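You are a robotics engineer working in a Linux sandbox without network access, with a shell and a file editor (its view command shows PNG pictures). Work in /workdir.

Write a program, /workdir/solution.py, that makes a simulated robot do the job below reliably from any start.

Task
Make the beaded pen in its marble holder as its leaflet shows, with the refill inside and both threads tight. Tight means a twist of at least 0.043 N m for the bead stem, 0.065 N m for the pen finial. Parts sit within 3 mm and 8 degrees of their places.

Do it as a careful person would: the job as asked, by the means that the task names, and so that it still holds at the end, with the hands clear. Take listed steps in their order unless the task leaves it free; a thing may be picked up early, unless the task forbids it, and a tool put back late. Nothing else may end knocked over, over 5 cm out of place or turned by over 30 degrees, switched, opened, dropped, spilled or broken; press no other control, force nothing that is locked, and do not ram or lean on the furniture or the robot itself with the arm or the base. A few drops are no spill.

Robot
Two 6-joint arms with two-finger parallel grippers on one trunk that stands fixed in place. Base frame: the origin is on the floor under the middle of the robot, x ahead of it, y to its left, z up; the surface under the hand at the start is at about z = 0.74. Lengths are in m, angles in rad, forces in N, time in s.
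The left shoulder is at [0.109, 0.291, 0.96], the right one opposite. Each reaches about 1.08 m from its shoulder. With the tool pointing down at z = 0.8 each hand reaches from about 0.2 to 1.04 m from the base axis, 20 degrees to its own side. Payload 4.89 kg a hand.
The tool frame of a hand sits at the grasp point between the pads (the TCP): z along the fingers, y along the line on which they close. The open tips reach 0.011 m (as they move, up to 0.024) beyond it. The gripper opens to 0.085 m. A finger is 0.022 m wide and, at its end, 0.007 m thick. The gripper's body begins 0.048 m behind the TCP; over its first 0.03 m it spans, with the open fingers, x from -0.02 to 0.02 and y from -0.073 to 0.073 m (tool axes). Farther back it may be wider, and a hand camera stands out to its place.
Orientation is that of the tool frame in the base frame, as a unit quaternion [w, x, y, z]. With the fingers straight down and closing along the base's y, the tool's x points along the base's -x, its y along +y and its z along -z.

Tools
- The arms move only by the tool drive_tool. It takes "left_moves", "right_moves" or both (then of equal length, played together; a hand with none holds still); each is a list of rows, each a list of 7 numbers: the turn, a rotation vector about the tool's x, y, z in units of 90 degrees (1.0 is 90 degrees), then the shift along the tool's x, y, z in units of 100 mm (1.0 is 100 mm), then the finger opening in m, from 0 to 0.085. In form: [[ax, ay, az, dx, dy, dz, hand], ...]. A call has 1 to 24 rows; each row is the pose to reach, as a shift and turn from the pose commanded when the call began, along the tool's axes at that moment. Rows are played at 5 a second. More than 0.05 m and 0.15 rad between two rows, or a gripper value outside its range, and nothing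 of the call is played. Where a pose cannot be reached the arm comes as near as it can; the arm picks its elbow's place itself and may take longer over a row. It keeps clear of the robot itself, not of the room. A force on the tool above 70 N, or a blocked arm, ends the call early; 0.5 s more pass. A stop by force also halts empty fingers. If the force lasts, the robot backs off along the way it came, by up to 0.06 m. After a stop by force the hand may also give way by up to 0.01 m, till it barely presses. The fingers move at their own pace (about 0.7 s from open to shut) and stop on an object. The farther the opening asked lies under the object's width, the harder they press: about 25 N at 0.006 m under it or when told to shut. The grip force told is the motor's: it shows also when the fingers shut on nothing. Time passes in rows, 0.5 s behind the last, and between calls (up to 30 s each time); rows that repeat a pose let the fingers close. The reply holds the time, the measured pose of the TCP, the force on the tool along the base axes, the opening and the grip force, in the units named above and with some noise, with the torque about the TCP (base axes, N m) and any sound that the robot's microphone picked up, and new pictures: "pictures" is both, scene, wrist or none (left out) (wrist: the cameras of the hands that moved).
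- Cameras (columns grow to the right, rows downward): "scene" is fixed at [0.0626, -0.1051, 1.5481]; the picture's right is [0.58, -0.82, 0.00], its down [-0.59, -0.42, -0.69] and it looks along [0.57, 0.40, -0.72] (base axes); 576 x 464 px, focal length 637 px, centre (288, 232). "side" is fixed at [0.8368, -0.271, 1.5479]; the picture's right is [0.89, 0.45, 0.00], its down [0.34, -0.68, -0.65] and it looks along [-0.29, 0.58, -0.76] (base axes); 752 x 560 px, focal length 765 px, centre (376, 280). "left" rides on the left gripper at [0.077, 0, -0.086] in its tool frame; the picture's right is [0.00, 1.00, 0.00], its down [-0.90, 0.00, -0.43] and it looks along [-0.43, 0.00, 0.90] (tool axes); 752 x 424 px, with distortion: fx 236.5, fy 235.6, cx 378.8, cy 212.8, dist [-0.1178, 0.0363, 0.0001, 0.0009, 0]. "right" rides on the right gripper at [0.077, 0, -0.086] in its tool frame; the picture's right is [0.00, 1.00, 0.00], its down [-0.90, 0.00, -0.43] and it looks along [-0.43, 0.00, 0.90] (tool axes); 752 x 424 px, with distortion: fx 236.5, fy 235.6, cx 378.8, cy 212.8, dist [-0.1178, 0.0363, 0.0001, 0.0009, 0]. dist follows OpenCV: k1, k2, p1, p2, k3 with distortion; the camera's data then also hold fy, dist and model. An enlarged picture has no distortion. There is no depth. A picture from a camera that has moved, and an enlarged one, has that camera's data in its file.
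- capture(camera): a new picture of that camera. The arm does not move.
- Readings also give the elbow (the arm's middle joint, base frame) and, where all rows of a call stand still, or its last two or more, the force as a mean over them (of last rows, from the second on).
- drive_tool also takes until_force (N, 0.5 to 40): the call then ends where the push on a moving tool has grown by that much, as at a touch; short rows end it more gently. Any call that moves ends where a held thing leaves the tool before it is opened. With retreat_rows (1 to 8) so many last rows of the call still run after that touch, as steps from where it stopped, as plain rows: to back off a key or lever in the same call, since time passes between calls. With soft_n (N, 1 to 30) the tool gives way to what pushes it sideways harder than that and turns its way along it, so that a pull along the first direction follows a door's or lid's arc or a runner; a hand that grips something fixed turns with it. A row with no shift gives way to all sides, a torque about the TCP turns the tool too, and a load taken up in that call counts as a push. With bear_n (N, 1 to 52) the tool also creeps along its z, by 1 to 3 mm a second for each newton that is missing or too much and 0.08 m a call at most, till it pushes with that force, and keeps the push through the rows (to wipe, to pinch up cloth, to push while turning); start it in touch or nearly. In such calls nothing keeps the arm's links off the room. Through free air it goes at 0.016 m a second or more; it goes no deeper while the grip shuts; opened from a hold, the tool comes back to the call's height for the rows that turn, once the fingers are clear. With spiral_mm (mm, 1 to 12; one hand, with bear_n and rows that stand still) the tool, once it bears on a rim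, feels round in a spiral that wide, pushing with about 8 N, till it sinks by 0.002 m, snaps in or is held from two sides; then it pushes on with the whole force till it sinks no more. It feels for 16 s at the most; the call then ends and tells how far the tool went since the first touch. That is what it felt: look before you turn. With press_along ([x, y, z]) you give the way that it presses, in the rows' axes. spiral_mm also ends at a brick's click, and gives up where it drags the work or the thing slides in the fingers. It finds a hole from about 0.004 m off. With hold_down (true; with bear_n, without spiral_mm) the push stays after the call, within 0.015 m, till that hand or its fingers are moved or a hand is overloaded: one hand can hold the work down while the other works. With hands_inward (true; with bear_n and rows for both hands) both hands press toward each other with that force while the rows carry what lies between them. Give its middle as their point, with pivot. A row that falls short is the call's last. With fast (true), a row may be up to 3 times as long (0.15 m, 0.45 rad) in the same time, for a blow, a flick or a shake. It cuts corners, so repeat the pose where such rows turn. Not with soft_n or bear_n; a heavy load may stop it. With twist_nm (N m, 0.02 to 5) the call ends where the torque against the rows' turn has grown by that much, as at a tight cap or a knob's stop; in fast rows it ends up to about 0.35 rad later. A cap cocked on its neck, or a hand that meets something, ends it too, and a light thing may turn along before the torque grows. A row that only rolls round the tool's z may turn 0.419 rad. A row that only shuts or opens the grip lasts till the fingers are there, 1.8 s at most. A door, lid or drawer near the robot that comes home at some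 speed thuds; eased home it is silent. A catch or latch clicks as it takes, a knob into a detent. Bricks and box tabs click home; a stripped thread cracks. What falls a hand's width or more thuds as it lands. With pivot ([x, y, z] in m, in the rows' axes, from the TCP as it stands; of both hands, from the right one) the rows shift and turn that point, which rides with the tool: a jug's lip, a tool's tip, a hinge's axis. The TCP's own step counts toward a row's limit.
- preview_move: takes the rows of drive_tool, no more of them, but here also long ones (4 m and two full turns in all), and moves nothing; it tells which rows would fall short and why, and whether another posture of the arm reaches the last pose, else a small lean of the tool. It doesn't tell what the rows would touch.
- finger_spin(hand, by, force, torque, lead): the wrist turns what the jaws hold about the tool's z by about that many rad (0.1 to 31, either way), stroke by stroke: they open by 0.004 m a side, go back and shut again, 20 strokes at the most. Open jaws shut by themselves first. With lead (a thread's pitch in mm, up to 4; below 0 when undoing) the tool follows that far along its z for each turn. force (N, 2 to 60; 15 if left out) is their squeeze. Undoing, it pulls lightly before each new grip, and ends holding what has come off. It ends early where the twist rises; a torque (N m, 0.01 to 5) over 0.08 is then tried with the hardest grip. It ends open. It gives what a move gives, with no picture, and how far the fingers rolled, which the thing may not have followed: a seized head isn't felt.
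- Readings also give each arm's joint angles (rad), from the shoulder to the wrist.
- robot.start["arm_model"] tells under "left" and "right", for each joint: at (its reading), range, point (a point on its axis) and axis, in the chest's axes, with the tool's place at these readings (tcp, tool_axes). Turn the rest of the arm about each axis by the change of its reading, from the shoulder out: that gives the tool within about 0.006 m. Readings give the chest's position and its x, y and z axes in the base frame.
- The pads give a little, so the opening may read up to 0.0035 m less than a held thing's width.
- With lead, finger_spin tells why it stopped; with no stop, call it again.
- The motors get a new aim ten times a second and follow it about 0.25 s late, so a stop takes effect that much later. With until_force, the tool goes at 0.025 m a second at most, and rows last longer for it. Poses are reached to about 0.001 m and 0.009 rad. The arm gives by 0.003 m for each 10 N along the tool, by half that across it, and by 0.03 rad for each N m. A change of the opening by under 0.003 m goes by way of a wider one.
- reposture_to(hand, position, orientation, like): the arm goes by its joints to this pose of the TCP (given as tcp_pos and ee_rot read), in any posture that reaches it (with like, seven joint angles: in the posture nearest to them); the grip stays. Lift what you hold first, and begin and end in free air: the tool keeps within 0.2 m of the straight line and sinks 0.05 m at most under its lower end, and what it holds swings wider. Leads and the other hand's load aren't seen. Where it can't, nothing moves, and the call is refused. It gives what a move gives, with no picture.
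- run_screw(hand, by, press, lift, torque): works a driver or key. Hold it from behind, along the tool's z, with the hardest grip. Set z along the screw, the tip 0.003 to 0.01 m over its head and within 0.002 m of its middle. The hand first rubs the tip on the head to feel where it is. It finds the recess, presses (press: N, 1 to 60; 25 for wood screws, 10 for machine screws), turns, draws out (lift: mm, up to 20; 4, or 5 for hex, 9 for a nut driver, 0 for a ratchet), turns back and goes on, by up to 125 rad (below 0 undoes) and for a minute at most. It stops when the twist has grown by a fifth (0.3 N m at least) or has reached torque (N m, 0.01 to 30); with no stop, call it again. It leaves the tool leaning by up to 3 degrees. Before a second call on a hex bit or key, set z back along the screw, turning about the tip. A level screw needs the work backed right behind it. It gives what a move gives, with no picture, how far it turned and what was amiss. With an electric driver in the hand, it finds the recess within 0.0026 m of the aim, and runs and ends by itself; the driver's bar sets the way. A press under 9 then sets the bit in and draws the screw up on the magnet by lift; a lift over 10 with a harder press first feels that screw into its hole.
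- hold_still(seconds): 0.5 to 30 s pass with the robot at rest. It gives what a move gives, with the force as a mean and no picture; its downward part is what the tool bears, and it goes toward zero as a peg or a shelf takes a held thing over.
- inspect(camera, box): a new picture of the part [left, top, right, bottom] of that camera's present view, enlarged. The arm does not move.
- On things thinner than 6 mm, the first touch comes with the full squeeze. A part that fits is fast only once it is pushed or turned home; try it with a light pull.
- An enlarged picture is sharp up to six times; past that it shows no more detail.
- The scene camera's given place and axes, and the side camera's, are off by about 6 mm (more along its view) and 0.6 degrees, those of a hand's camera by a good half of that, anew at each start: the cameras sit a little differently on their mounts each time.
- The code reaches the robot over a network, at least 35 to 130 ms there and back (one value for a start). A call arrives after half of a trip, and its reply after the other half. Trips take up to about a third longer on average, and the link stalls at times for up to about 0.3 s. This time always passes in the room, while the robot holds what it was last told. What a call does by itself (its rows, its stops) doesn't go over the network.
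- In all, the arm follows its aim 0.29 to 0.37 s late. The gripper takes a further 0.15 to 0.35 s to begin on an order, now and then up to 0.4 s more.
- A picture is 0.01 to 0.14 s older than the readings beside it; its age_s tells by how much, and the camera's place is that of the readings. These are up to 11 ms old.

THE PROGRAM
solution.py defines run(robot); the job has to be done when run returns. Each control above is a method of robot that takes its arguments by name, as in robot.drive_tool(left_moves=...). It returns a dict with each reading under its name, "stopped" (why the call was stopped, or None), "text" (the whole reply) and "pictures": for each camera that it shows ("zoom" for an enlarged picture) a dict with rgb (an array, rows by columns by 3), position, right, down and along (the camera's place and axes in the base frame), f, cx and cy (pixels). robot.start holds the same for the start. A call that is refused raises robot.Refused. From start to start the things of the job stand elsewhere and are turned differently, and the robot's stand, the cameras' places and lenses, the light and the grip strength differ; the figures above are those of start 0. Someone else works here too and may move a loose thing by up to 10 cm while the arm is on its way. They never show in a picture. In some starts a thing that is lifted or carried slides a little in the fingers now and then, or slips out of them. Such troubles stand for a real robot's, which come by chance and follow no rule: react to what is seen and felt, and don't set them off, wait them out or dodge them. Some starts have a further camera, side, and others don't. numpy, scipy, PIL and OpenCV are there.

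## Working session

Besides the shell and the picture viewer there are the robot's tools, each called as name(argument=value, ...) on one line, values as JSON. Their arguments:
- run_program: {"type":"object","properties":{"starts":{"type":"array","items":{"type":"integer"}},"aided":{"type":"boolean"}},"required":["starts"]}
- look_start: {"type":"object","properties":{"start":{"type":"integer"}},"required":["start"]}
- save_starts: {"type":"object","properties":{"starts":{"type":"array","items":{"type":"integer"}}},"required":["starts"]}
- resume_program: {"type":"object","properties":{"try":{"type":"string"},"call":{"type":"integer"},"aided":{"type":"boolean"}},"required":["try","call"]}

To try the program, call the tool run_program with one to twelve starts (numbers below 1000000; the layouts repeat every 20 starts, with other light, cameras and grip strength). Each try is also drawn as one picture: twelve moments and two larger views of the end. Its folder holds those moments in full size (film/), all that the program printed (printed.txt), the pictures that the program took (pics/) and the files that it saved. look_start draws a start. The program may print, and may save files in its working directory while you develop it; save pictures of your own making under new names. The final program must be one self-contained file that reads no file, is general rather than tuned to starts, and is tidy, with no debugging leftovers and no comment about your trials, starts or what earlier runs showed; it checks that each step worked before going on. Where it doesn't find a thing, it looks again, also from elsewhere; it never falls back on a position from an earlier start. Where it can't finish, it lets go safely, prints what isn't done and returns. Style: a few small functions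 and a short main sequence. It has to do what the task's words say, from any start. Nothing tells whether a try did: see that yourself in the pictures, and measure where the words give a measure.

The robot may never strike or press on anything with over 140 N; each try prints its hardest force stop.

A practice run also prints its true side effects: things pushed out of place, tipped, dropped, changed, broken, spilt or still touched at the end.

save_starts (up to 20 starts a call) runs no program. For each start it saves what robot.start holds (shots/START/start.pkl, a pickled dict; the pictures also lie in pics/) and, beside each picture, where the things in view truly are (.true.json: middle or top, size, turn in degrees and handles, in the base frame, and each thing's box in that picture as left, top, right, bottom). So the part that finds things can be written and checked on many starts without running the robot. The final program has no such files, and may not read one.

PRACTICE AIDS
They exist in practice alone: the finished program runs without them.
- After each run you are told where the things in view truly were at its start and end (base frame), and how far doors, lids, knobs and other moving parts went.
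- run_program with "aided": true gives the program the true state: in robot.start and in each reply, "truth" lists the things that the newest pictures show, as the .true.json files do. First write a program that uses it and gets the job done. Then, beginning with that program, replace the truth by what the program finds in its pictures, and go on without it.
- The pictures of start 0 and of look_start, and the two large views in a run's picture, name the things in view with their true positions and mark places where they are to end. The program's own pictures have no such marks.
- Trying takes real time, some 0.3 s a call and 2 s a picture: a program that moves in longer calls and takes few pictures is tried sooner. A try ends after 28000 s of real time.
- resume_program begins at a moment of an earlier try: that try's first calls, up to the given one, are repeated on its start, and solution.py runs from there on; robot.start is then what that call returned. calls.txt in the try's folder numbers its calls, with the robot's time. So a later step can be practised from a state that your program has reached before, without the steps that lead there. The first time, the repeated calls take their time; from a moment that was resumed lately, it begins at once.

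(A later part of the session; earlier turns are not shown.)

```bash
cd /workdir && cat src/d_hand.py src/e_job.py src/z_dev.py
```

```text
# ---------------------------------------------------------------- a hand

class Slipped(Exception):
    """The part has left the fingers."""


class Hand:
    """One arm. It keeps track of the pose that it was last told, since rows count from there."""

    def __init__(self, robot, side):
        self.robot, self.side = robot, side
        self.read(robot.start)
        self.aim_here()
        self.opening, self.held = 0.085, None
        picture = robot.start['pictures'][side]
        lever = np.array([picture['right'], picture['down'], picture['along']]) @ (picture['position'] - self.pos)
        self.mount = np.r_[lever, 0, 0, 0]
        self.wide_view = View(picture, self.pos, self.rot, self.mount)

    def read(self, reply):
        w, x, y, z = reply[self.side + '_ee_rot']
        self.pos, self.rot = np.array(reply[self.side + '_tcp_pos']), Rotation.from_quat([x, y, z, w]).as_matrix()
        self.width, self.reply = reply[self.side + '_gripper_width'], reply

    def aim_here(self):
        self.aim = self.pos, self.rot
        self.yaw = np.arctan2(-self.rot[0, 1], self.rot[1, 1])
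        self.tilt = np.arctan2(self.rot[2, 0], -self.rot[2, 2])

    def drive(self, poses, **limits):
        """Plays poses as rows; tells whether the hand got to the last."""
        (pos, rot), (goal_pos, goal_rot), width = self.aim, poses[-1], self.width
        rows = [[*Rotation.from_matrix(rot.T @ r).as_rotvec() / (np.pi / 2), *rot.T @ (p - pos) * 10, self.opening]
                for p, r in poses]
        self.read(self.robot.drive_tool(**{self.side + '_moves': np.round(rows, 6).tolist()}, **limits))
        slack = 0.004 + 0.02 * np.linalg.norm(goal_pos - pos)
        arrived = not self.reply['stopped'] and np.linalg.norm(self.pos - goal_pos) < slack
        if arrived:
            twisted = Rotation.from_matrix(goal_rot.T @ self.rot).as_rotvec()
            self.aim = goal_pos + 0.4 * (self.pos - goal_pos), goal_rot @ turn(0.4 * twisted)
        else:
            self.aim_here()
        if self.held and self.width < max(0.0012, width - 0.004):
            self.held = None
            raise Slipped
        return arrived

    def move(self, pos=None, yaw=None, tilt=None, opening=None, step=0.045, **limits):
        """Goes in a straight line; tells whether it got there."""
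        self.opening = self.opening if opening is None else opening
        start = np.r_[self.aim[0], self.yaw, self.tilt]
        goal = np.r_[start[:3] if pos is None else pos, self.yaw if yaw is None else yaw,
                     self.tilt if tilt is None else tilt]
        count = int(max(np.linalg.norm(goal[:3] - start[:3]) / step, np.linalg.norm(goal[3:] - start[3:]) / 0.13)) + 1
        way = np.linspace(start, goal, count + 1)[1:]
        for leg in np.array_split(way, (count + 21) // 22):
            self.yaw, self.tilt = leg[-1, 3:]
            if not self.drive([(row[:3], downward(*row[3:])) for row in leg], **limits):
                return False
        return True

    def go(self, pos=None, yaw=None, tilt=None, opening=None, step=0.045):
        """A move through free air."""
        if not self.move(pos, yaw, tilt, opening, step):
            raise Failed(f'the {self.side} hand was stopped on its way')

    def travel(self, pos, yaw=None, tilt=0.0, opening=None):
        """Goes to pos over the top of everything on the table."""
        if self.pos[2] < TRAVEL - 0.008:
            self.go(at_height(self.aim[0], TRAVEL))
        self.go(at_height(pos, max(pos[2], TRAVEL)), yaw, tilt, opening)
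        if pos[2] < TRAVEL:
            self.go(pos)

    def roll(self, yaw, sink=0.0):
        """Rolls about the tool's own axis to that yaw and sinks meanwhile."""
        (pos, rot), angle = self.aim, self.yaw - yaw
        shares = np.linspace(0, 1, int(abs(angle) / 0.41) + 2)[1:]
        self.yaw = yaw
        self.drive([(pos + share * sink * rot[:, 2], rot @ turn(share * angle * Z)) for share in shares])

    def grip(self, opening):
        self.opening = opening
        self.drive([self.aim])

    def release(self):
        self.held = None
        self.grip(OPEN)

    def to_world(self, pose):
        return Pose(self.pos + self.rot @ pose.foot, self.rot @ pose.axis)

    def to_tool(self, pose):
        return Pose(self.rot.T @ (pose.foot - self.pos), self.rot.T @ pose.axis)

    def picture(self, box):
        reply = self.robot.inspect(camera=self.side, box=[int(round(edge)) for edge in box])
        return View(reply['pictures']['zoom'], self.pos, self.rot, self.mount)

    def look(self, *points, margin=0.015):
        """An enlarged picture that shows these points with a margin round them."""
        wide = self.wide_view
        around = np.array([p + margin * way for p in points for way in (X, -X, Y, -Y)])
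        pixels = wide.project((around - self.pos) @ self.rot @ wide.hand_rot.T + wide.hand_pos)
        size = np.array(wide.rgb.shape[1::-1])
        half = size / 2 * np.clip((np.ptp(pixels, axis=0) / size).max(), 1 / 6, 1)
        middle = np.clip((pixels.min(0) + pixels.max(0)) / 2, half, size - half)
        return self.picture([*middle - half, *middle + half])


# ---------------------------------------------------------------- finding and fetching

class Bench:
    """The two hands, and what is known of the table and of the pen so far."""

    def __init__(self, robot):
        self.robot, self.left, self.right = robot, Hand(robot, 'left'), Hand(robot, 'right')
        self.survey = self.holder = self.block = None
        self.stack = []


def look_over_table(bench, attempt):
    """Maps the table from high up, from another place at each attempt."""
    middle = np.array([0.70, 0.27, 0]) if bench.holder is None else bench.holder
    dx, dy = [(0.03, 0.02), (0.08, 0.14), (-0.05, -0.08), (-0.08, 0.14), (0.08, -0.08)][attempt % 5]
    bench.left.travel(at_height(middle + [dx, dy, 0], TABLE + 0.37), 0.0, 0.22)
    bench.survey = Survey(bench.left.picture([141, 0, 611, 240]))


def sight_holder(hand, place, reach):
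    view = hand.look(at_height(place, HOLDER_TOP), margin=0.01 + reach)
    pose, score = locate([view], HOLDER, Pose(place, Z), reach)
    return view, pose.foot, score


def find_holder(bench):
    for attempt in range(5):
        look_over_table(bench, attempt)
        place = bench.survey.holder()
        if place is not None:
            bench.left.travel(at_height(place, TRAVEL), 0.0)
            _, place, score = sight_holder(bench.left, place, 0.012)
            if score > 0.4:
                bench.holder = place
                return
    raise Failed('the holder is not found')


def calibrate(bench):
    """Finds the error of the left camera's mount from views of the holder's bore at several yaws and heights."""
    hand, marks = bench.left, []
    for z, yaw in ((TRAVEL, 0.0), (TRAVEL, 1.6), (BARREL_TOP, 1.6), (BARREL_TOP, 0.0), (BARREL_TOP, -1.6)):
        if abs(hand.pos[2] - z) > 0.01:
            hand.go(at_height(bench.holder, z), opening=OPEN)
        if hand.yaw != yaw:
            hand.roll(yaw)
        view, place, score = sight_holder(hand, bench.holder, 0.008)
        if score < 0.4:
            return False
        marks.append((view, view.project(at_height(place, HOLDER_TOP))))
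    spread = np.array([0.002] * 3 + [0.005] * 3)

    def misses(x):
        for view, _ in marks:
            view.remount(hand.mount + x[:6] * spread)
        bore = at_height(bench.holder + np.r_[x[6:], 0] * 1e-3, HOLDER_TOP)
        return np.concatenate([x[:6]] + [(view.project(bore) - pixel) / view.scale(bore) / 2e-4 for view, pixel in marks])

    fit = least_squares(misses, np.zeros(8))
    if np.abs(fit.fun[6:]).max() > 5:
        return False
    hand.mount = hand.mount + fit.x[:6] * spread
    bench.holder = bench.holder + np.r_[fit.x[6:], 0] * 1e-3
    return True


def seen_tint(view, part, pose):
    body = view.colours(circle(pose.foot + 0.9 * height(part) * pose.axis, 0.65 * radius(part), pose.axis)[None])[0]
    around = view.colours(circle(at_height(pose.foot, TABLE), 0.02)[None])[0]
    return tint(np.median(body, 0), np.median(around, 0))


def is_part(view, part, pose, score):
    """Whether what was fitted there is this part: it has the outline and, if it is a small one, the colour."""
    return score > 0.55 and (part.tint is None or tint_gap(part, seen_tint(view, part, pose)) < 0.4)


def take(hand, part, pose, yaw, looks, grip_z, floor=0.0):
    """Comes down on an upright part, finding it anew from each of the heights in looks, and grips it."""
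    hand.travel(at_height(pose.foot, looks[0]), yaw, opening=OPEN)
    for z, reach in zip(looks, (0.014, 0.005)):
        if z != looks[0] and not hand.move(at_height(pose.foot, z), **({'until_force': 3} if floor else {})):
            return False
        view = hand.look(at_height(pose.foot, max(floor, TABLE)), pose.foot + height(part) * Z, margin=0.012 + reach)
        pose, score = locate([view], part, Pose(pose.foot, Z), reach, floor)
        if not is_part(view, part, pose, score):
            return False
    if not hand.move(at_height(pose.foot, grip_z), step=0.008, until_force=4):
        return False
    hand.grip(0.0)
    if hand.width < 0.0015:
        hand.release()
        return False
    held = hand.to_tool(pose)
    hand.held = Pose(held.foot * [1, 0, 1], unit(held.axis * [1, 0, 1]))
    hand.go(hand.aim[0] + 0.035 * Z, step=0.012)
    return True


def fetch_from_block(bench, part):
    slot, foot, grip_z = {'stem': (-1, 0.027, 0.120), 'refill': (0, 0.010, 0.073), 'barrel': (1, 0.004, 0.086)}[part.name]
    for attempt in range(6):
        if attempt:
            look_over_table(bench, attempt - 1)
        block = bench.survey.block()
        if block:
            middle, row = block
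            pose = Pose(at_height(middle + 0.045 * slot * row, TABLE + foot), Z)
            yaw = np.arctan2(row[1], row[0]) - np.copysign(0.4, row[1])
            if take(bench.left, part, pose, yaw, (TABLE + 0.168, TABLE + grip_z), TABLE + grip_z, BLOCK_TOP):
                return
    raise Failed(f'the {part.name} is not found')


def fetch_from_table(bench, part):
    for attempt in range(6):
        if attempt:
            look_over_table(bench, attempt - 1)
        for _ in range(2 if attempt else 1):
            place = bench.survey.take(part)
            if place is None:
                break
            yaw = bench.survey.freest_yaw(place, bench.holder)
            if take(bench.left, part, Pose(place, Z), yaw, (TRAVEL, TABLE + 0.05), TABLE + 0.026):
                return
    raise Failed(f'the {part.name} is not found')


# ---------------------------------------------------------------- putting parts on

def raised(part, by):
    return Part(part.name, [[(r, h + by) for r, h in body] for body in part.bodies], [(r, h + by) for r, h in part.rings])


def stack_top(bench):
    return COLLAR_TOP + sum(height(part) for part in bench.stack)


def pen_model(bench):
    """The bare rod and what it rises from, over a foot on the table."""
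    top = stack_top(bench) - TABLE
    below = raised(bench.stack[-1], top - height(bench.stack[-1])) if bench.stack else raised(
        Part('collar', STEM.bodies[:1], STEM.rings), top - 0.019)
    rod = [(0.0014, top), (0.0014, ROD_TOP - TABLE - 0.002), (0.0004, ROD_TOP - TABLE)]
    return Part('pen', below.bodies + [rod], below.rings)


STANDING_BARREL = raised(BARREL, BARREL_TOP - TABLE - height(BARREL))


def sight_target(bench, part, target, yaws, gap):
    """Hovers with the part over the target, and finds both: the target's top and axis, and the part in the hand."""
    hand = bench.left
    for attempt in range(3):
        if attempt:
            find_holder(bench)
        top = bench.holder + height(target) * Z
        hover = top + (gap + hand.held.foot[2]) * Z
        hand.travel(hover, yaws[0])
        views = []
        for yaw in yaws:
            if yaw != hand.yaw:
                hand.roll(yaw)
            lowest = at_height(top, stack_top(bench) - 0.012 if target.name == 'pen' else top[2] - 0.01)
            views.append(hand.look(lowest, top, margin=0.016))
        if target is HOLDER:
            pose, score = locate(views, target, Pose(bench.holder, Z), 0.006)
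        else:
            pose, score = locate(views, target, Pose(bench.holder, Z), 0.008 if target.name == 'pen' else 0.004,
                                 HOLDER_TOP, PEN_HINGE, lean=0.01)
        if score > 0.35:
            held = hand.to_world(hand.held)
            held, score = locate([hand.look(held.foot, top_of(part, held), margin=0.013)], part, held, 0.003, lean=0.005)
            hand.held = hand.to_tool(held)
            top = top_of(target, pose)
            return Pose(top, Z if target is HOLDER else unit(top - at_height(bench.holder, PEN_HINGE)))
    raise Failed(f'the {target.name} is not found')


def lower_into(hand, mouth, depth, force):
    """Lowers the held part's foot along the mouth's axis, by that depth at most; gives how deep it went."""
    for _ in range(3):
        hand.go(mouth.foot + 0.003 * mouth.axis - downward(hand.yaw, hand.tilt) @ hand.held.foot, step=0.015)
        if np.linalg.norm(np.cross(hand.to_world(hand.held).foot - mouth.foot, mouth.axis)) < 0.0007:
            break
    hand.move(mouth.foot - depth * mouth.axis - downward(hand.yaw, hand.tilt) @ hand.held.foot, step=0.004, until_force=force)
    return (mouth.foot - hand.to_world(hand.held).foot) @ mouth.axis


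def bring(bench, part, target, yaws, gap, depth, enough, force):
    """Sets the held part into or onto the target, trying anew while it stops short of enough depth."""
    for _ in range(4):
        mouth = sight_target(bench, part, target, yaws, gap)
        reached = lower_into(bench.left, mouth, depth, force)
        if reached > enough:
            return mouth
        bench.left.go(bench.left.aim[0] + (max(reached, 0) + gap) * Z, step=0.01)
    raise Failed(f'the {part.name} does not go on the {target.name}')


def let_go_and_rise(hand, z):
    hand.release()
    hand.go(at_height(hand.aim[0], z), step=0.03)


def shows_on_pen(bench, part):
    """Whether the part is seen where it belongs in the standing pen."""
    top = bench.holder + height(part) * Z
    view = bench.left.look(top, at_height(top, max(HOLDER_TOP, TABLE + min(h for _, h in part.bodies[0]))), margin=0.016)
    return locate([view], part, Pose(bench.holder, Z), 0.007, HOLDER_TOP, PEN_HINGE, lean=0.01)[1] > 0.62


def stand_barrel(bench):
    hand = bench.left
    fetch_from_block(bench, BARREL)
    bring(bench, BARREL, HOLDER, [hand.yaw], 0.02, 0.039, 0.032, 8)
    let_go_and_rise(hand, TRAVEL)
    return shows_on_pen(bench, STANDING_BARREL)


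def drop_in_refill(bench):
    hand = bench.left
    fetch_from_block(bench, REFILL)
    mouth = bring(bench, REFILL, STANDING_BARREL, [hand.yaw], 0.02, hand.held.foot[2] - 0.026, 0.025, 3)
    let_go_and_rise(hand, TRAVEL)
    hand.go(hand.aim[0] - 0.045 * hand.rot[:, 0])
    inside = np.stack([circle(mouth.foot - 0.01 * Z, size) for size in (0.001, 0.002, 0.003, 0.004)])
    colours = hand.look(mouth.foot).colours(inside).reshape(-1, 3)
    return np.mean([tint(colour, bench.survey.table_colour) @ [-1, 1, 0] > 0.3 for colour in colours]) > 0.1


def thread_bead(bench, part):
    hand = bench.left
    fetch_from_table(bench, part)
    first, seat = np.clip(hand.yaw, -1.3, 1.3), stack_top(bench)
    depth = min(ROD_TOP - seat - 0.001, hand.held.foot[2] + 0.042)
    bring(bench, part, pen_model(bench), [first, first - np.copysign(1.4, first)], 0.019, depth, 0.007, 3)
    let_go_and_rise(hand, TRAVEL)
    if not shows_on_pen(bench, raised(part, seat - TABLE)):
        return False
    bench.stack.append(part)
    return True


# ---------------------------------------------------------------- the threads

PARK, PARK_YAW, LEVEL = np.array([0.56, -0.22, 1.0]), 0.35 - np.pi, np.pi / 2 - 0.2


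def park_right_hand(bench):
    """Turns the right hand level, out of the left one's way."""
    hand = bench.right
    x, y, z, w = Rotation.from_matrix(downward(PARK_YAW, LEVEL)).as_quat().tolist()
    hand.read(bench.robot.reposture_to(hand='right', position=PARK.tolist(), orientation=[w, x, y, z],
                                       like=[0.05, 0.1, 0, 2.2, 0.5, -1.4, 0]))
    hand.aim_here()


def heading_to_pen(bench):
    return np.arctan2(bench.holder[1] + 0.42, bench.holder[0] - 0.06)


def hold_barrel(bench):
    hand, yaw = bench.right, heading_to_pen(bench) - np.pi
    ahead = downward(yaw, LEVEL)[:, 2]
    grip = at_height(bench.holder, TABLE + 0.063) - 0.01 * ahead
    hand.go(grip - 0.1 * ahead + 0.04 * Z, yaw, opening=0.04)
    hand.go(grip - 0.045 * ahead)
    if not hand.move(grip, step=0.01, until_force=4):
        raise Failed('the right hand does not get round the barrel')
    hand.go(grip)
    hand.grip(0.0)
    if not 0.008 < hand.width < 0.014:
        raise Failed('the right hand does not hold the barrel')


def free_barrel(bench):
    hand = bench.right
    hand.grip(0.04)
    hand.go(hand.aim[0] - 0.07 * hand.rot[:, 2], step=0.02)
    hand.go(PARK, PARK_YAW)


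def twist(bench):
    """The torque on the pen's threads, as both wrists felt it at the left hand's last call."""
    reply = bench.left.reply
    left, right = (reply[hand.side + '_ft_torque'][2] - np.cross(bench.holder - hand.pos, reply[hand.side + '_force'])[2]
                   for hand in (bench.left, bench.right))
    return (left - right) / 2


def run_down(hand, turns, pitch, squeeze):
    """Spins what is between the fingers down its thread, stroke by stroke, and ends with the fingers open."""
    width, hand.held = hand.width, None
    for stroke in range(int(np.ceil(turns * 2 * np.pi / 5))):
        if stroke:
            hand.roll(2.5)
        hand.grip(max(0.0, width - squeeze))
        hand.roll(-2.5, sink=pitch * 5 / (2 * np.pi))
        hand.grip(width + 0.008)


def tighten(bench, point, goal):
    """Grips and turns about the upright through point, in small steps, until the twist holds at the goal."""
    hand = bench.left
    hand.grip(0.0)
    lever = hand.aim[1].T @ (point - hand.aim[0])
    for _ in range(15):
        yaw = hand.yaw - 0.09
        hand.move(point - downward(yaw, hand.tilt) @ lever, yaw)
        felt = [twist(bench)]
        while len(felt) < 3 and np.mean(felt) > goal - 0.01 * (3 - len(felt)):
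            hand.grip(0.0)
            felt.append(twist(bench))
        if np.mean(felt) > goal:
            return True
    return False


def screw_in_stem(bench):
    hand = bench.left
    fetch_from_block(bench, STEM)
    hand.go(at_height(hand.aim[0], TRAVEL))
    hold_barrel(bench)
    mouth = bring(bench, STEM, STANDING_BARREL, [heading_to_pen(bench) + 1.5], 0.025, 0.006, 0.002, 3)
    run_down(hand, 3.9, 0.0008, 0.006)
    collar = at_height(mouth.foot, COLLAR_TOP - 0.0055)
    yaw = heading_to_pen(bench) - 1.2
    grip = collar - 0.017 * downward(yaw, -0.5)[:, 2]
    hand.travel(grip + 0.03 * Z, yaw, -0.5, opening=0.024)
    hand.move(grip, step=0.008, until_force=3)
    hand.go(grip)
    tight = tighten(bench, collar, 0.075)
    hand.grip(0.024)
    hand.go(at_height(hand.aim[0], TRAVEL), step=0.03)
    free_barrel(bench)
    return tight


def screw_on_finial(bench):
    hand = bench.left
    fetch_from_table(bench, FINIAL)
    hand.travel(at_height(bench.holder, TRAVEL), 1.0)
    hold_barrel(bench)
    mouth = bring(bench, FINIAL, pen_model(bench), [1.0, 2.4], 0.019, 0.006, 0.001, 3)
    run_down(hand, 7.1, 0.00065, 0.003)
    hand.roll(0.0)
    tight = tighten(bench, at_height(mouth.foot, ROD_TOP), 0.095)
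    let_go_and_rise(hand, TRAVEL + 0.01)
    free_barrel(bench)
    return shows_on_pen(bench, raised(FINIAL, 0.1735)) and tight


def do(step, bench, *parts):
    for _ in range(3):
        try:
            if step(bench, *parts):
                return
        except Slipped:
            bench.left.release()
        look_over_table(bench, 0)
    raise Failed(step.__name__)


def run(robot):
    bench = Bench(robot)
    try:
        park_right_hand(bench)
        for _ in range(3):
            find_holder(bench)
            if calibrate(bench):
                break
        look_over_table(bench, 0)
        do(stand_barrel, bench)
        do(drop_in_refill, bench)
        do(screw_in_stem, bench)
        for part in BEADS:
            do(thread_bead, bench, part)
        do(screw_on_finial, bench)
        print('Done.')
    except Failed as error:
        print('Not done:', error)


# ================================================================ development logging
import pickle as _pickle, sys as _sys, traceback as _tb, time as _time
np.set_printoptions(precision=1, suppress=True, linewidth=200)
_LOG, _FITS, _T, _OUT = [], [], [0.0], []
def _p(*a):
    _OUT.append('%6.1f ' % _T[0] + ' '.join(str(x) for x in a))
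class _Spy:
    def __init__(self, robot):
        self._r, self.Refused, self.n = robot, robot.Refused, 0
        self.start = dict(robot.start)
        if 'left' not in self.start.get('pictures', {}) or 'right' not in self.start.get('pictures', {}):
            self.start['pictures'] = {s: robot.capture(camera=s)['pictures'][s] for s in ('left', 'right')}
    def __getattr__(self, name):
        f = getattr(self._r, name)
        def call(**kw):
            r = f(**kw); self.n += 1; self.last = r
            _T[0] = r.get('time', _T[0])
            if r['stopped'] and 'as was asked' not in r['stopped']: _p('STOP', r['stopped'], '|', r['text'][-300:].replace('\n', ' ; '))
            extra = [l for l in r['text'].split('\n') if 'sound' in l.lower() or 'heard' in l.lower()]
            if name not in ('inspect', 'capture'):
                side = 'right' if 'right_moves' in kw or kw.get('hand') == 'right' else 'left'
                _p('   #%d' % self.n, name[:5], side[0], len(kw.get(side + '_moves', [])), np.array(r[side + '_tcp_pos']) * 1000, 'F', r[side + '_force'], 'Tz', r['left_ft_torque'][2], r['right_ft_torque'][2], 'w', r[side + '_gripper_width'], 'g', r[side + '_grasp_force'], (r['stopped'] or '')[:60], *extra)
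            return r
        return call
_picture = Hand.picture
def _pic(self, box):
    v = _picture(self, box); r = self.robot.last; p = dict(r['pictures']['zoom'])
    p['rgb'] = cv2.imencode('.png', p['rgb'])[1]
    v.n = len(_LOG); v.truth = r.get('truth', [])
    _LOG.append(dict(pic=p, pos=self.pos, rot=self.rot, mount=self.mount.copy(), truth=v.truth, call=self.robot.n, by=_sys._getframe(2).f_code.co_name, width=self.width))
    return v
Hand.picture = _pic
_locate = locate
def locate(views, part, pose, reach, *a, **k):
    out, score = _locate(views, part, pose, reach, *a, **k)
    _FITS.append(dict(views=[v.n for v in views], part=tuple(part), guess=tuple(pose), reach=reach, a=a, k=k, out=tuple(out), score=score, by=_sys._getframe(1).f_code.co_name))
    key = 'stem' if part.name == 'pen' else part.name.split()[0]
    T = sorted((t for t in views[-1].truth if key in t['name']), key=lambda t: np.linalg.norm(t['centre'][:2] - out.foot[:2]))
    _p('FIT', len(_FITS) - 1, 'pic', [v.n for v in views], part.name, 'score %.2f' % score, 'moved', (out.foot - pose.foot) * 1000, 'foot', out.foot * 1000, 'top', (out.foot + height(part) * out.axis) * 1000, 'lean %.1f' % np.degrees(np.arccos(min(1, abs(out.axis[2])))),
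       *(['truth', T[0]['centre'], T[0].get('tilt'), T[0].get('foot_top_z')] if T else []))
    return out, score
def _trace(name):
    f = globals()[name]
    def g(*a, **k):
        r = f(*a, **k)
        _p('<' + name, *[x.name for x in a if isinstance(x, Part)], '->', np.round(r, 4).tolist() if isinstance(r, (float, np.ndarray)) else r if isinstance(r, (bool, np.bool_)) else '')
        return r
    globals()[name] = g
for _n in ('calibrate', 'seen_tint', 'take', 'lower_into', 'twist', 'tighten', 'look_over_table', 'stand_barrel', 'drop_in_refill', 'screw_in_stem', 'thread_bead', 'screw_on_finial', *globals().get('_MORE', ())):
    if _n in globals(): _trace(_n)
_Bench = Bench
def Bench(robot):
    global _B
    _B = _Bench(robot)
    return _B
_run = run
def run(robot):
    t0 = _time.time()
    try:
        globals().get('_main', _run)(_Spy(robot))
    except Exception:
        _p(_tb.format_exc()); print(_tb.format_exc()[-1200:])
    finally:
        _p('mount', _B.left.mount * 1000, 'holder', _B.holder)
        open('trace.txt', 'w').write('\n'.join(_OUT) + '\n')
        _pickle.dump(dict(pics=_LOG, fits=_FITS), open('log.pkl', 'wb'))
        print('sim %.0f s, real %.0f s, %d pictures' % (_T[0], _time.time() - t0, len(_LOG)))
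```

```bash
cd /workdir && ls runs/015_start1 && for s in 2; do cat runs/015_start$s/trace.txt | cut -c1-330; done; for s in 1 3 4; do echo == $s; grep -v '   #' runs/015_start$s/trace.txt | grep -v FIT | cut -c1-200 | tr '\n' '|' | sed 's/  */ /g' | cut -c1-3500; echo; done
```

```text
calls.txt
film
film.png
log.pkl
pics
printed.txt
solution.py
trace.txt
   4.0    #1 repos r 0 [ 560.1 -219.8 1000.4] F [-0.1, 0.5, -0.9] Tz 0.02 -0.01 w 0.0853 g 0.0 
   6.0    #2 drive l 6 [ 730.1  292.9 1107.9] F [-0.3, -0.4, 0.3] Tz -0.01 0.02 w 0.0853 g 0.1 
   6.0 <look_over_table -> 
  11.6    #4 drive l 5 [831.7 232.2 966.1] F [-0.1, 0.0, 0.0] Tz 0.04 -0.03 w 0.0853 g 0.0 
  11.6 FIT 0 pic [1] holder score 0.81 moved [ 6.1 -3.1  0. ] foot [838.5 230.7 740. ] top [838.5 230.7 782. ] lean 0.0 truth [0.835, 0.23, 0.761] 0 [0.74, 0.782]
  11.6 FIT 1 pic [2] holder score 0.81 moved [-0.  -0.1  0. ] foot [838.5 230.5 740. ] top [838.5 230.5 782. ] lean 0.0 truth [0.835, 0.23, 0.761] 0 [0.74, 0.782]
  13.8    #7 drive l 4 [831.6 233.  965.9] F [-0.3, -0.6, 0.3] Tz 0.02 0.0 w 0.0853 g 0.1 
  13.8 FIT 2 pic [3] holder score 0.79 moved [-4.3  2.9  0. ] foot [834.2 233.6 740. ] top [834.2 233.6 782. ] lean 0.0 truth [0.835, 0.23, 0.761] 0 [0.74, 0.782]
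  15.6    #9 drive l 4 [840.5 230.3 824.9] F [-0.5, -1.5, -0.2] Tz -0.01 0.01 w 0.0301 g 0.1 
  15.6 FIT 3 pic [4] holder score 0.66 moved [-4.5  2.4  0. ] foot [834. 233. 740.] top [834. 233. 782.] lean 0.0 truth [0.835, 0.23, 0.761] 0 [0.74, 0.782]
  17.4    #11 drive l 4 [840.2 230.3 824.8] F [-0.5, 0.1, 0.4] Tz -0.02 0.02 w 0.0301 g 0.0 
  17.4 FIT 4 pic [5] holder score 0.69 moved [-0.2  0.5  0. ] foot [838.4 231.2 740. ] top [838.4 231.2 782. ] lean 0.0 truth [0.835, 0.23, 0.761] 0 [0.74, 0.782]
  19.4    #13 drive l 4 [839.3 230.2 825. ] F [0.1, -0.1, 0.8] Tz -0.02 -0.01 w 0.0301 g 0.2 
  19.4 FIT 5 pic [6] holder score 0.77 moved [-2.2 -3.8  0. ] foot [836.3 226.9 740. ] top [836.3 226.9 782. ] lean 0.0 truth [0.835, 0.23, 0.761] 0 [0.74, 0.782]
  19.4 <calibrate -> True
  21.3    #15 drive l 4 [839.8 230.2 965. ] F [0.7, -0.5, 0.4] Tz -0.01 -0.01 w 0.0301 g 0.0 
  23.8    #16 drive l 13 [ 855.6  243.  1060.2] F [0.4, 1.1, -0.2] Tz 0.01 0.01 w 0.0301 g 0.2 
  23.8 mount [  -1.2  -34.3 -112.1   -2.8   -2.6   -1.2] holder [0.8 0.2 0.7]
== 1
 6.8 <look_over_table -> | 20.5 <calibrate -> True| 25.5 <look_over_table -> | 38.8 <take barrel -> True| 48.4 <lower_into -> 0.0137| 58.1 <lower_into -> 0.0363| 61.6 <stand_barrel -> True| 75.0 <take refill -> True| 82.5 <lower_into -> 0.0352| 86.2 <drop_in_refill -> True| 97.9 <take stem -> True| 115.8 <lower_into -> 0.0039| 169.1 <twist -> 0.0451| 169.9 <twist -> 0.0651| 170.7 <twist -> 0.0324| 171.5 <twist -> 0.0845| 172.4 <twist -> 0.072| 173.2 <twist -> 0.0905| 173.2 <tighten -> True| 181.6 <screw_in_stem -> True| 183.7 <seen_tint brass bead -> [0.2305, -0.7147, -0.3592]| 185.4 <seen_tint brass bead -> [0.2149, -0.7332, -0.237]| 189.7 <take brass bead -> True| 201.3 <lower_into -> 0.0667| 203.8 <thread_bead brass bead -> True|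 206.9 <seen_tint teal bead -> [-0.7828, -0.0137, -0.2936]| 208.7 <seen_tint teal bead -> [-0.73, -0.0213, -0.3598]| 213.0 <take teal bead -> True| 224.8 <lower_into -> 0.069| 227.5 <thread_bead teal bead -> True| 230.5 <seen_tint pink bead -> [0.8402, 0.5194, -0.1044]| 232.2 <seen_tint pink bead -> [0.7385, 0.4285, -0.4403]| 236.8 <take pink bead -> True| 249.3 <lower_into -> 0.0649| 251.7 <thread_bead pink bead -> True| 256.3 <seen_tint daisy bead -> [-0.0162, 0.0704, -1.039]| 258.1 <seen_tint daisy bead -> [0.0, 0.0888, -1.0167]| 262.4 <take daisy bead -> True| 274.2 <lower_into -> 0.053| 276.7 <thread_bead daisy bead -> True| 279.4 <seen_tint purple bead -> [0.2288, 0.751, -0.2691]| 282.1 <seen_tint purple bead -> [0.2091, 0.6469, -0.5785]| 286.4 <take purple bead -> True| 299.6 <lower_into -> 0.037| 301.8 <thread_bead purple bead -> True| 306.2 <seen_tint white bead -> [-0.0026, -0.0173, 0.2819]| 308.1 <seen_tint white bead -> [-0.0034, -0.0163, 0.2903]| 312.4 <take white bead -> True| 320.8 <lower_into -> 0.0254| 323.1 <thread_bead white bead -> True| 325.3 <seen_tint brass bead -> [0.2394, -0.7169, -0.3623]| 327.1 <seen_tint brass bead -> [0.2083, -0.7291, -0.3728]| 331.5 <take brass bead -> True| 341.6 <lower_into -> 0.0154| 343.9 <thread_bead brass bead -> True| 345.7 <seen_tint finial -> [0.0, -0.0065, -0.1976]| 347.5 <seen_tint finial -> [0.0045, 0.0055, 0.0307]| 352.0 <take finial -> True| 375.1 <lower_into -> 0.0023| 458.4 <twist -> 0.239| 459.2 <twist -> 0.239| 460.1 <twist -> 0.2478| 460.1 <tighten -> True| 467.8 <screw_on_finial -> True| 467.8 mount [ 0.6 -31.3 -111.2 -0.9 0.6 0.4] holder [0.7 0.2 0.7]|

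== 3
 6.3 <look_over_table -> | 20.2 <calibrate -> True| 25.5 <look_over_table -> | 40.9 <take barrel -> True| 51.6 <lower_into -> 0.036| 54.8 <stand_barrel -> True| 67.7 <take refill -> True| 78.0 <lower_into -> 0.0371| 82.1 <drop_in_refill -> True| 92.8 <take stem -> True| 111.2 <lower_into -> 0.0037| 167.6 <twist -> 0.0653| 168.6 <twist -> 0.0452| 169.5 <twist -> 0.072| 170.5 <twist -> 0.0268| 171.4 <twist -> 0.0623| 172.4 <twist -> 0.0431| 173.3 <twist -> 0.0623| 174.5 <twist -> 0.0379| 175.4 <twist -> 0.0541| 176.4 <twist -> 0.107| 177.3 <twist -> 0.1077| 178.3 <twist -> 0.0781| 178.3 <tighten -> True| 187.5 <screw_in_stem -> True| 189.9 <seen_tint brass bead -> [0.2305, -0.7334, -0.4094]| 191.8 <seen_tint brass bead -> [0.2143, -0.7387, -0.4233]| 196.8 <take brass bead -> True| 210.1 <lower_into -> 0.0673| 213.1 <thread_bead brass bead -> True| 217.1 <seen_tint teal bead -> [-0.8163, -0.0124, -0.301]| 219.3 <seen_tint teal bead -> [-0.7551, -0.0127, -0.5]| 223.9 <take teal bead -> True| 237.4 <lower_into -> 0.0683| 240.1 <thread_bead teal bead -> True| 243.6 <seen_tint pink bead -> [0.8374, 0.523, -0.1941]| 245.5 <seen_tint pink bead -> [0.7019, 0.4039, -0.048]| 250.4 <take pink bead -> True| 264.1 <lower_into -> 0.0649| 266.8 <thread_bead pink bead -> True| 268.7 <seen_tint daisy bead -> [0.0093, 0.0684, -0.9588]| 270.6 <seen_tint daisy bead -> [-0.0172, 0.0617, -0.9559]| 275.5 <take daisy bead -> True| 288.4 <lower_into -> 0.053| 291.3 <thread_bead daisy bead -> True| 295.6 <seen_tint purple bead -> [0.2459, 0.7603, -0.2707]| 297.4 <seen_tint purple bead -> [0.2391, 0.735, -0.2874]| 302.1 <take purple bead -> True| 315.1 <lower_into -> 0.0366| 317.6 <thread_bead purple bead -> True| 320.9 <seen_tint white bead -> [-0.0007, -0.0212, 0.2529]| 322.8 <seen_tint white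 bead -> [-0.0151, -0.0172, 0.2694]| 327.4 <take white bead -> True| 338.2 <lower_into -> 0.0254| 340.7 <thread_bead white bead -> True| 342.4 <seen_tint brass bead -> [0.2341, -0.7233, -0.3853]| 344.3 <seen_tint brass bead -> [0.2258, -0.7198, -0.4046]| 349.2 <take brass bead -> True| 359.2 <lower_into -> 0.0146| 361.9 <thread_bead brass bead -> True| 366.6 <seen_tint finial -> [0.0077, -0.0159, -0.1678]| 368.4 <seen_tint finial -> [-0.0012, -0.0136, 0.0476]| 373.2 <take finial -> True| 395.3 <lower_into -> 0.0022| 483.3 <twist -> 0.1195| 484.2 <twist -> 0.1217| 485.2 <twist -> 0.091| 485.2 <tighten -> True| 493.5 <screw_on_finial -> False| 495.4 <look_over_table -> | 499.6 <take finial -> False| 502.3 <look_over_table -> | 506.6 <take finial -> False| 510.0 <take finial -> False| 512.7 <look_over_table -> | 517.1 <take finial -> False| 518.5 <take finial -> False| 521.4 <look_over_table -> | 525.2 <take finial -> False| 528.0 <take finial -> False| 530.5 <look_over_table -> | 534.5 <take finial -> False| 536.2 <take finial -> False| 539.4 <look_over_table -> | 543.2 <take finial -> False| 545.5 <take finial -> False| 545.5 mount [ -2.1 -31.5 -110. 5.4 3.6 0.2] holder [0.5 0.2 0.7]|

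== 4
 6.0 <look_over_table -> | 19.0 <calibrate -> True| 24.1 <look_over_table -> | 38.5 <take barrel -> True| 48.5 <lower_into -> 0.0357| 51.9 <stand_barrel -> True| 64.2 <take refill -> True| 73.9 <lower_into -> 0.0371| 77.7 <drop_in_refill -> True| 88.3 <take stem -> True| 107.5 <lower_into -> 0.0038| 161.5 <twist -> 0.0521| 162.3 <twist -> 0.0633| 163.2 <twist -> 0.0257| 164.1 <twist -> 0.063| 164.9 <twist -> 0.0282| 165.8 <twist -> 0.063| 166.7 <twist -> 0.0386| 167.5 <twist -> 0.0721| 168.4 <twist -> 0.068| 169.2 <twist -> 0.0572| 170.1 <twist -> 0.0705| 171.0 <twist -> 0.0646| 171.8 <twist -> 0.0601| 172.7 <twist -> 0.0604| 173.6 <twist -> 0.0324| 174.4 <twist -> 0.1028| 175.3 <twist -> 0.0474| 176.2 <twist -> 0.0801| 176.2 <tighten -> True| 184.3 <screw_in_stem -> True| 186.5 <seen_tint brass bead -> [0.1202, -0.5805, 0.165]| 188.4 <seen_tint brass bead -> [0.1459, -0.6439, 0.3189]| 192.8 <take brass bead -> True| 205.6 <lower_into -> 0.0681| 208.1 <thread_bead brass bead -> True| 209.7 <seen_tint teal bead -> [-0.8083, -0.0163, -0.2998]| 211.5 <seen_tint teal bead -> [-0.66, -0.0163, -0.5324]| 216.0 <take teal bead -> True| 226.9 <lower_into -> 0.0685| 229.4 <thread_bead teal bead -> True| 234.9 <seen_tint pink bead -> [0.8326, 0.523, -0.1672]| 236.8 <seen_tint pink bead -> [0.8394, 0.508, -0.1776]| 241.2 <take pink bead -> True| 252.4 <lower_into -> 0.0647| 254.9 <thread_bead pink bead -> True| 257.6 <seen_tint daisy bead -> [-0.0133, 0.0614, -1.0561]| 259.4 <seen_tint daisy bead -> [0.0079, 0.0849, -1.0756]| 263.9 <take daisy bead -> True| 275.3 <lower_into -> 0.053| 277.8 <thread_bead daisy bead -> True| 280.4 <seen_tint purple bead -> [0.2316, 0.7406, -0.2624]| 282.2 <seen_tint purple bead -> [0.2247, 0.7467, -0.2885]| 286.6 <take purple bead -> True| 299.5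 <lower_into -> 0.0376| 301.8 <thread_bead purple bead -> True| 303.5 <seen_tint white bead -> [-0.0093, -0.0207, 0.2224]| 305.3 <seen_tint white bead -> [0.0014, -0.0107, 0.1737]| 310.0 <take white bead -> True| 319.9 <lower_into -> 0.0243| 322.3 <thread_bead white bead -> True| 324.2 <seen_tint brass bead -> [0.2242, -0.7386, -0.3683]| 325.9 <seen_tint brass bead -> [0.2312, -0.7228, -0.373]| 330.4 <take brass bead -> True| 340.8 <lower_into -> 0.0142| 343.2 <thread_bead brass bead -> True| 346.5 <seen_tint finial -> [0.0112, -0.0088, -0.1431]| 348.3 <seen_tint finial -> [0.0058, -0.0169, 0.0775]| 352.9 <take finial -> True| 372.4 <lower_into -> 0.0022| 456.4 <twist -> 0.1196| 457.3 <twist -> 0.1085| 458.2 <twist -> 0.104| 458.2 <tighten -> True| 466.1 <screw_on_finial -> False| 467.9 <look_over_table -> | 472.4 <take finial -> False| 475.9 <look_over_table -> | 480.8 <take finial -> False| 484.0 <take finial -> False| 488.3 <look_over_table -> | 493.1 <take finial -> False| 495.1 <take finial -> False| 498.8 <look_over_table -> | 503.6 <take finial -> False| 507.0 <take finial -> False| 509.9 <look_over_table -> | 514.6 <take finial -> False| 516.0 <take finial -> False| 520.0 <look_over_table -> | 523.5 <take finial -> False| 526.2 <take finial -> False| 526.2 mount [ 0. -34.4 -110.5 0.8 -1.4 -0.2] holder [0.6 0.2 0.7]|
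```

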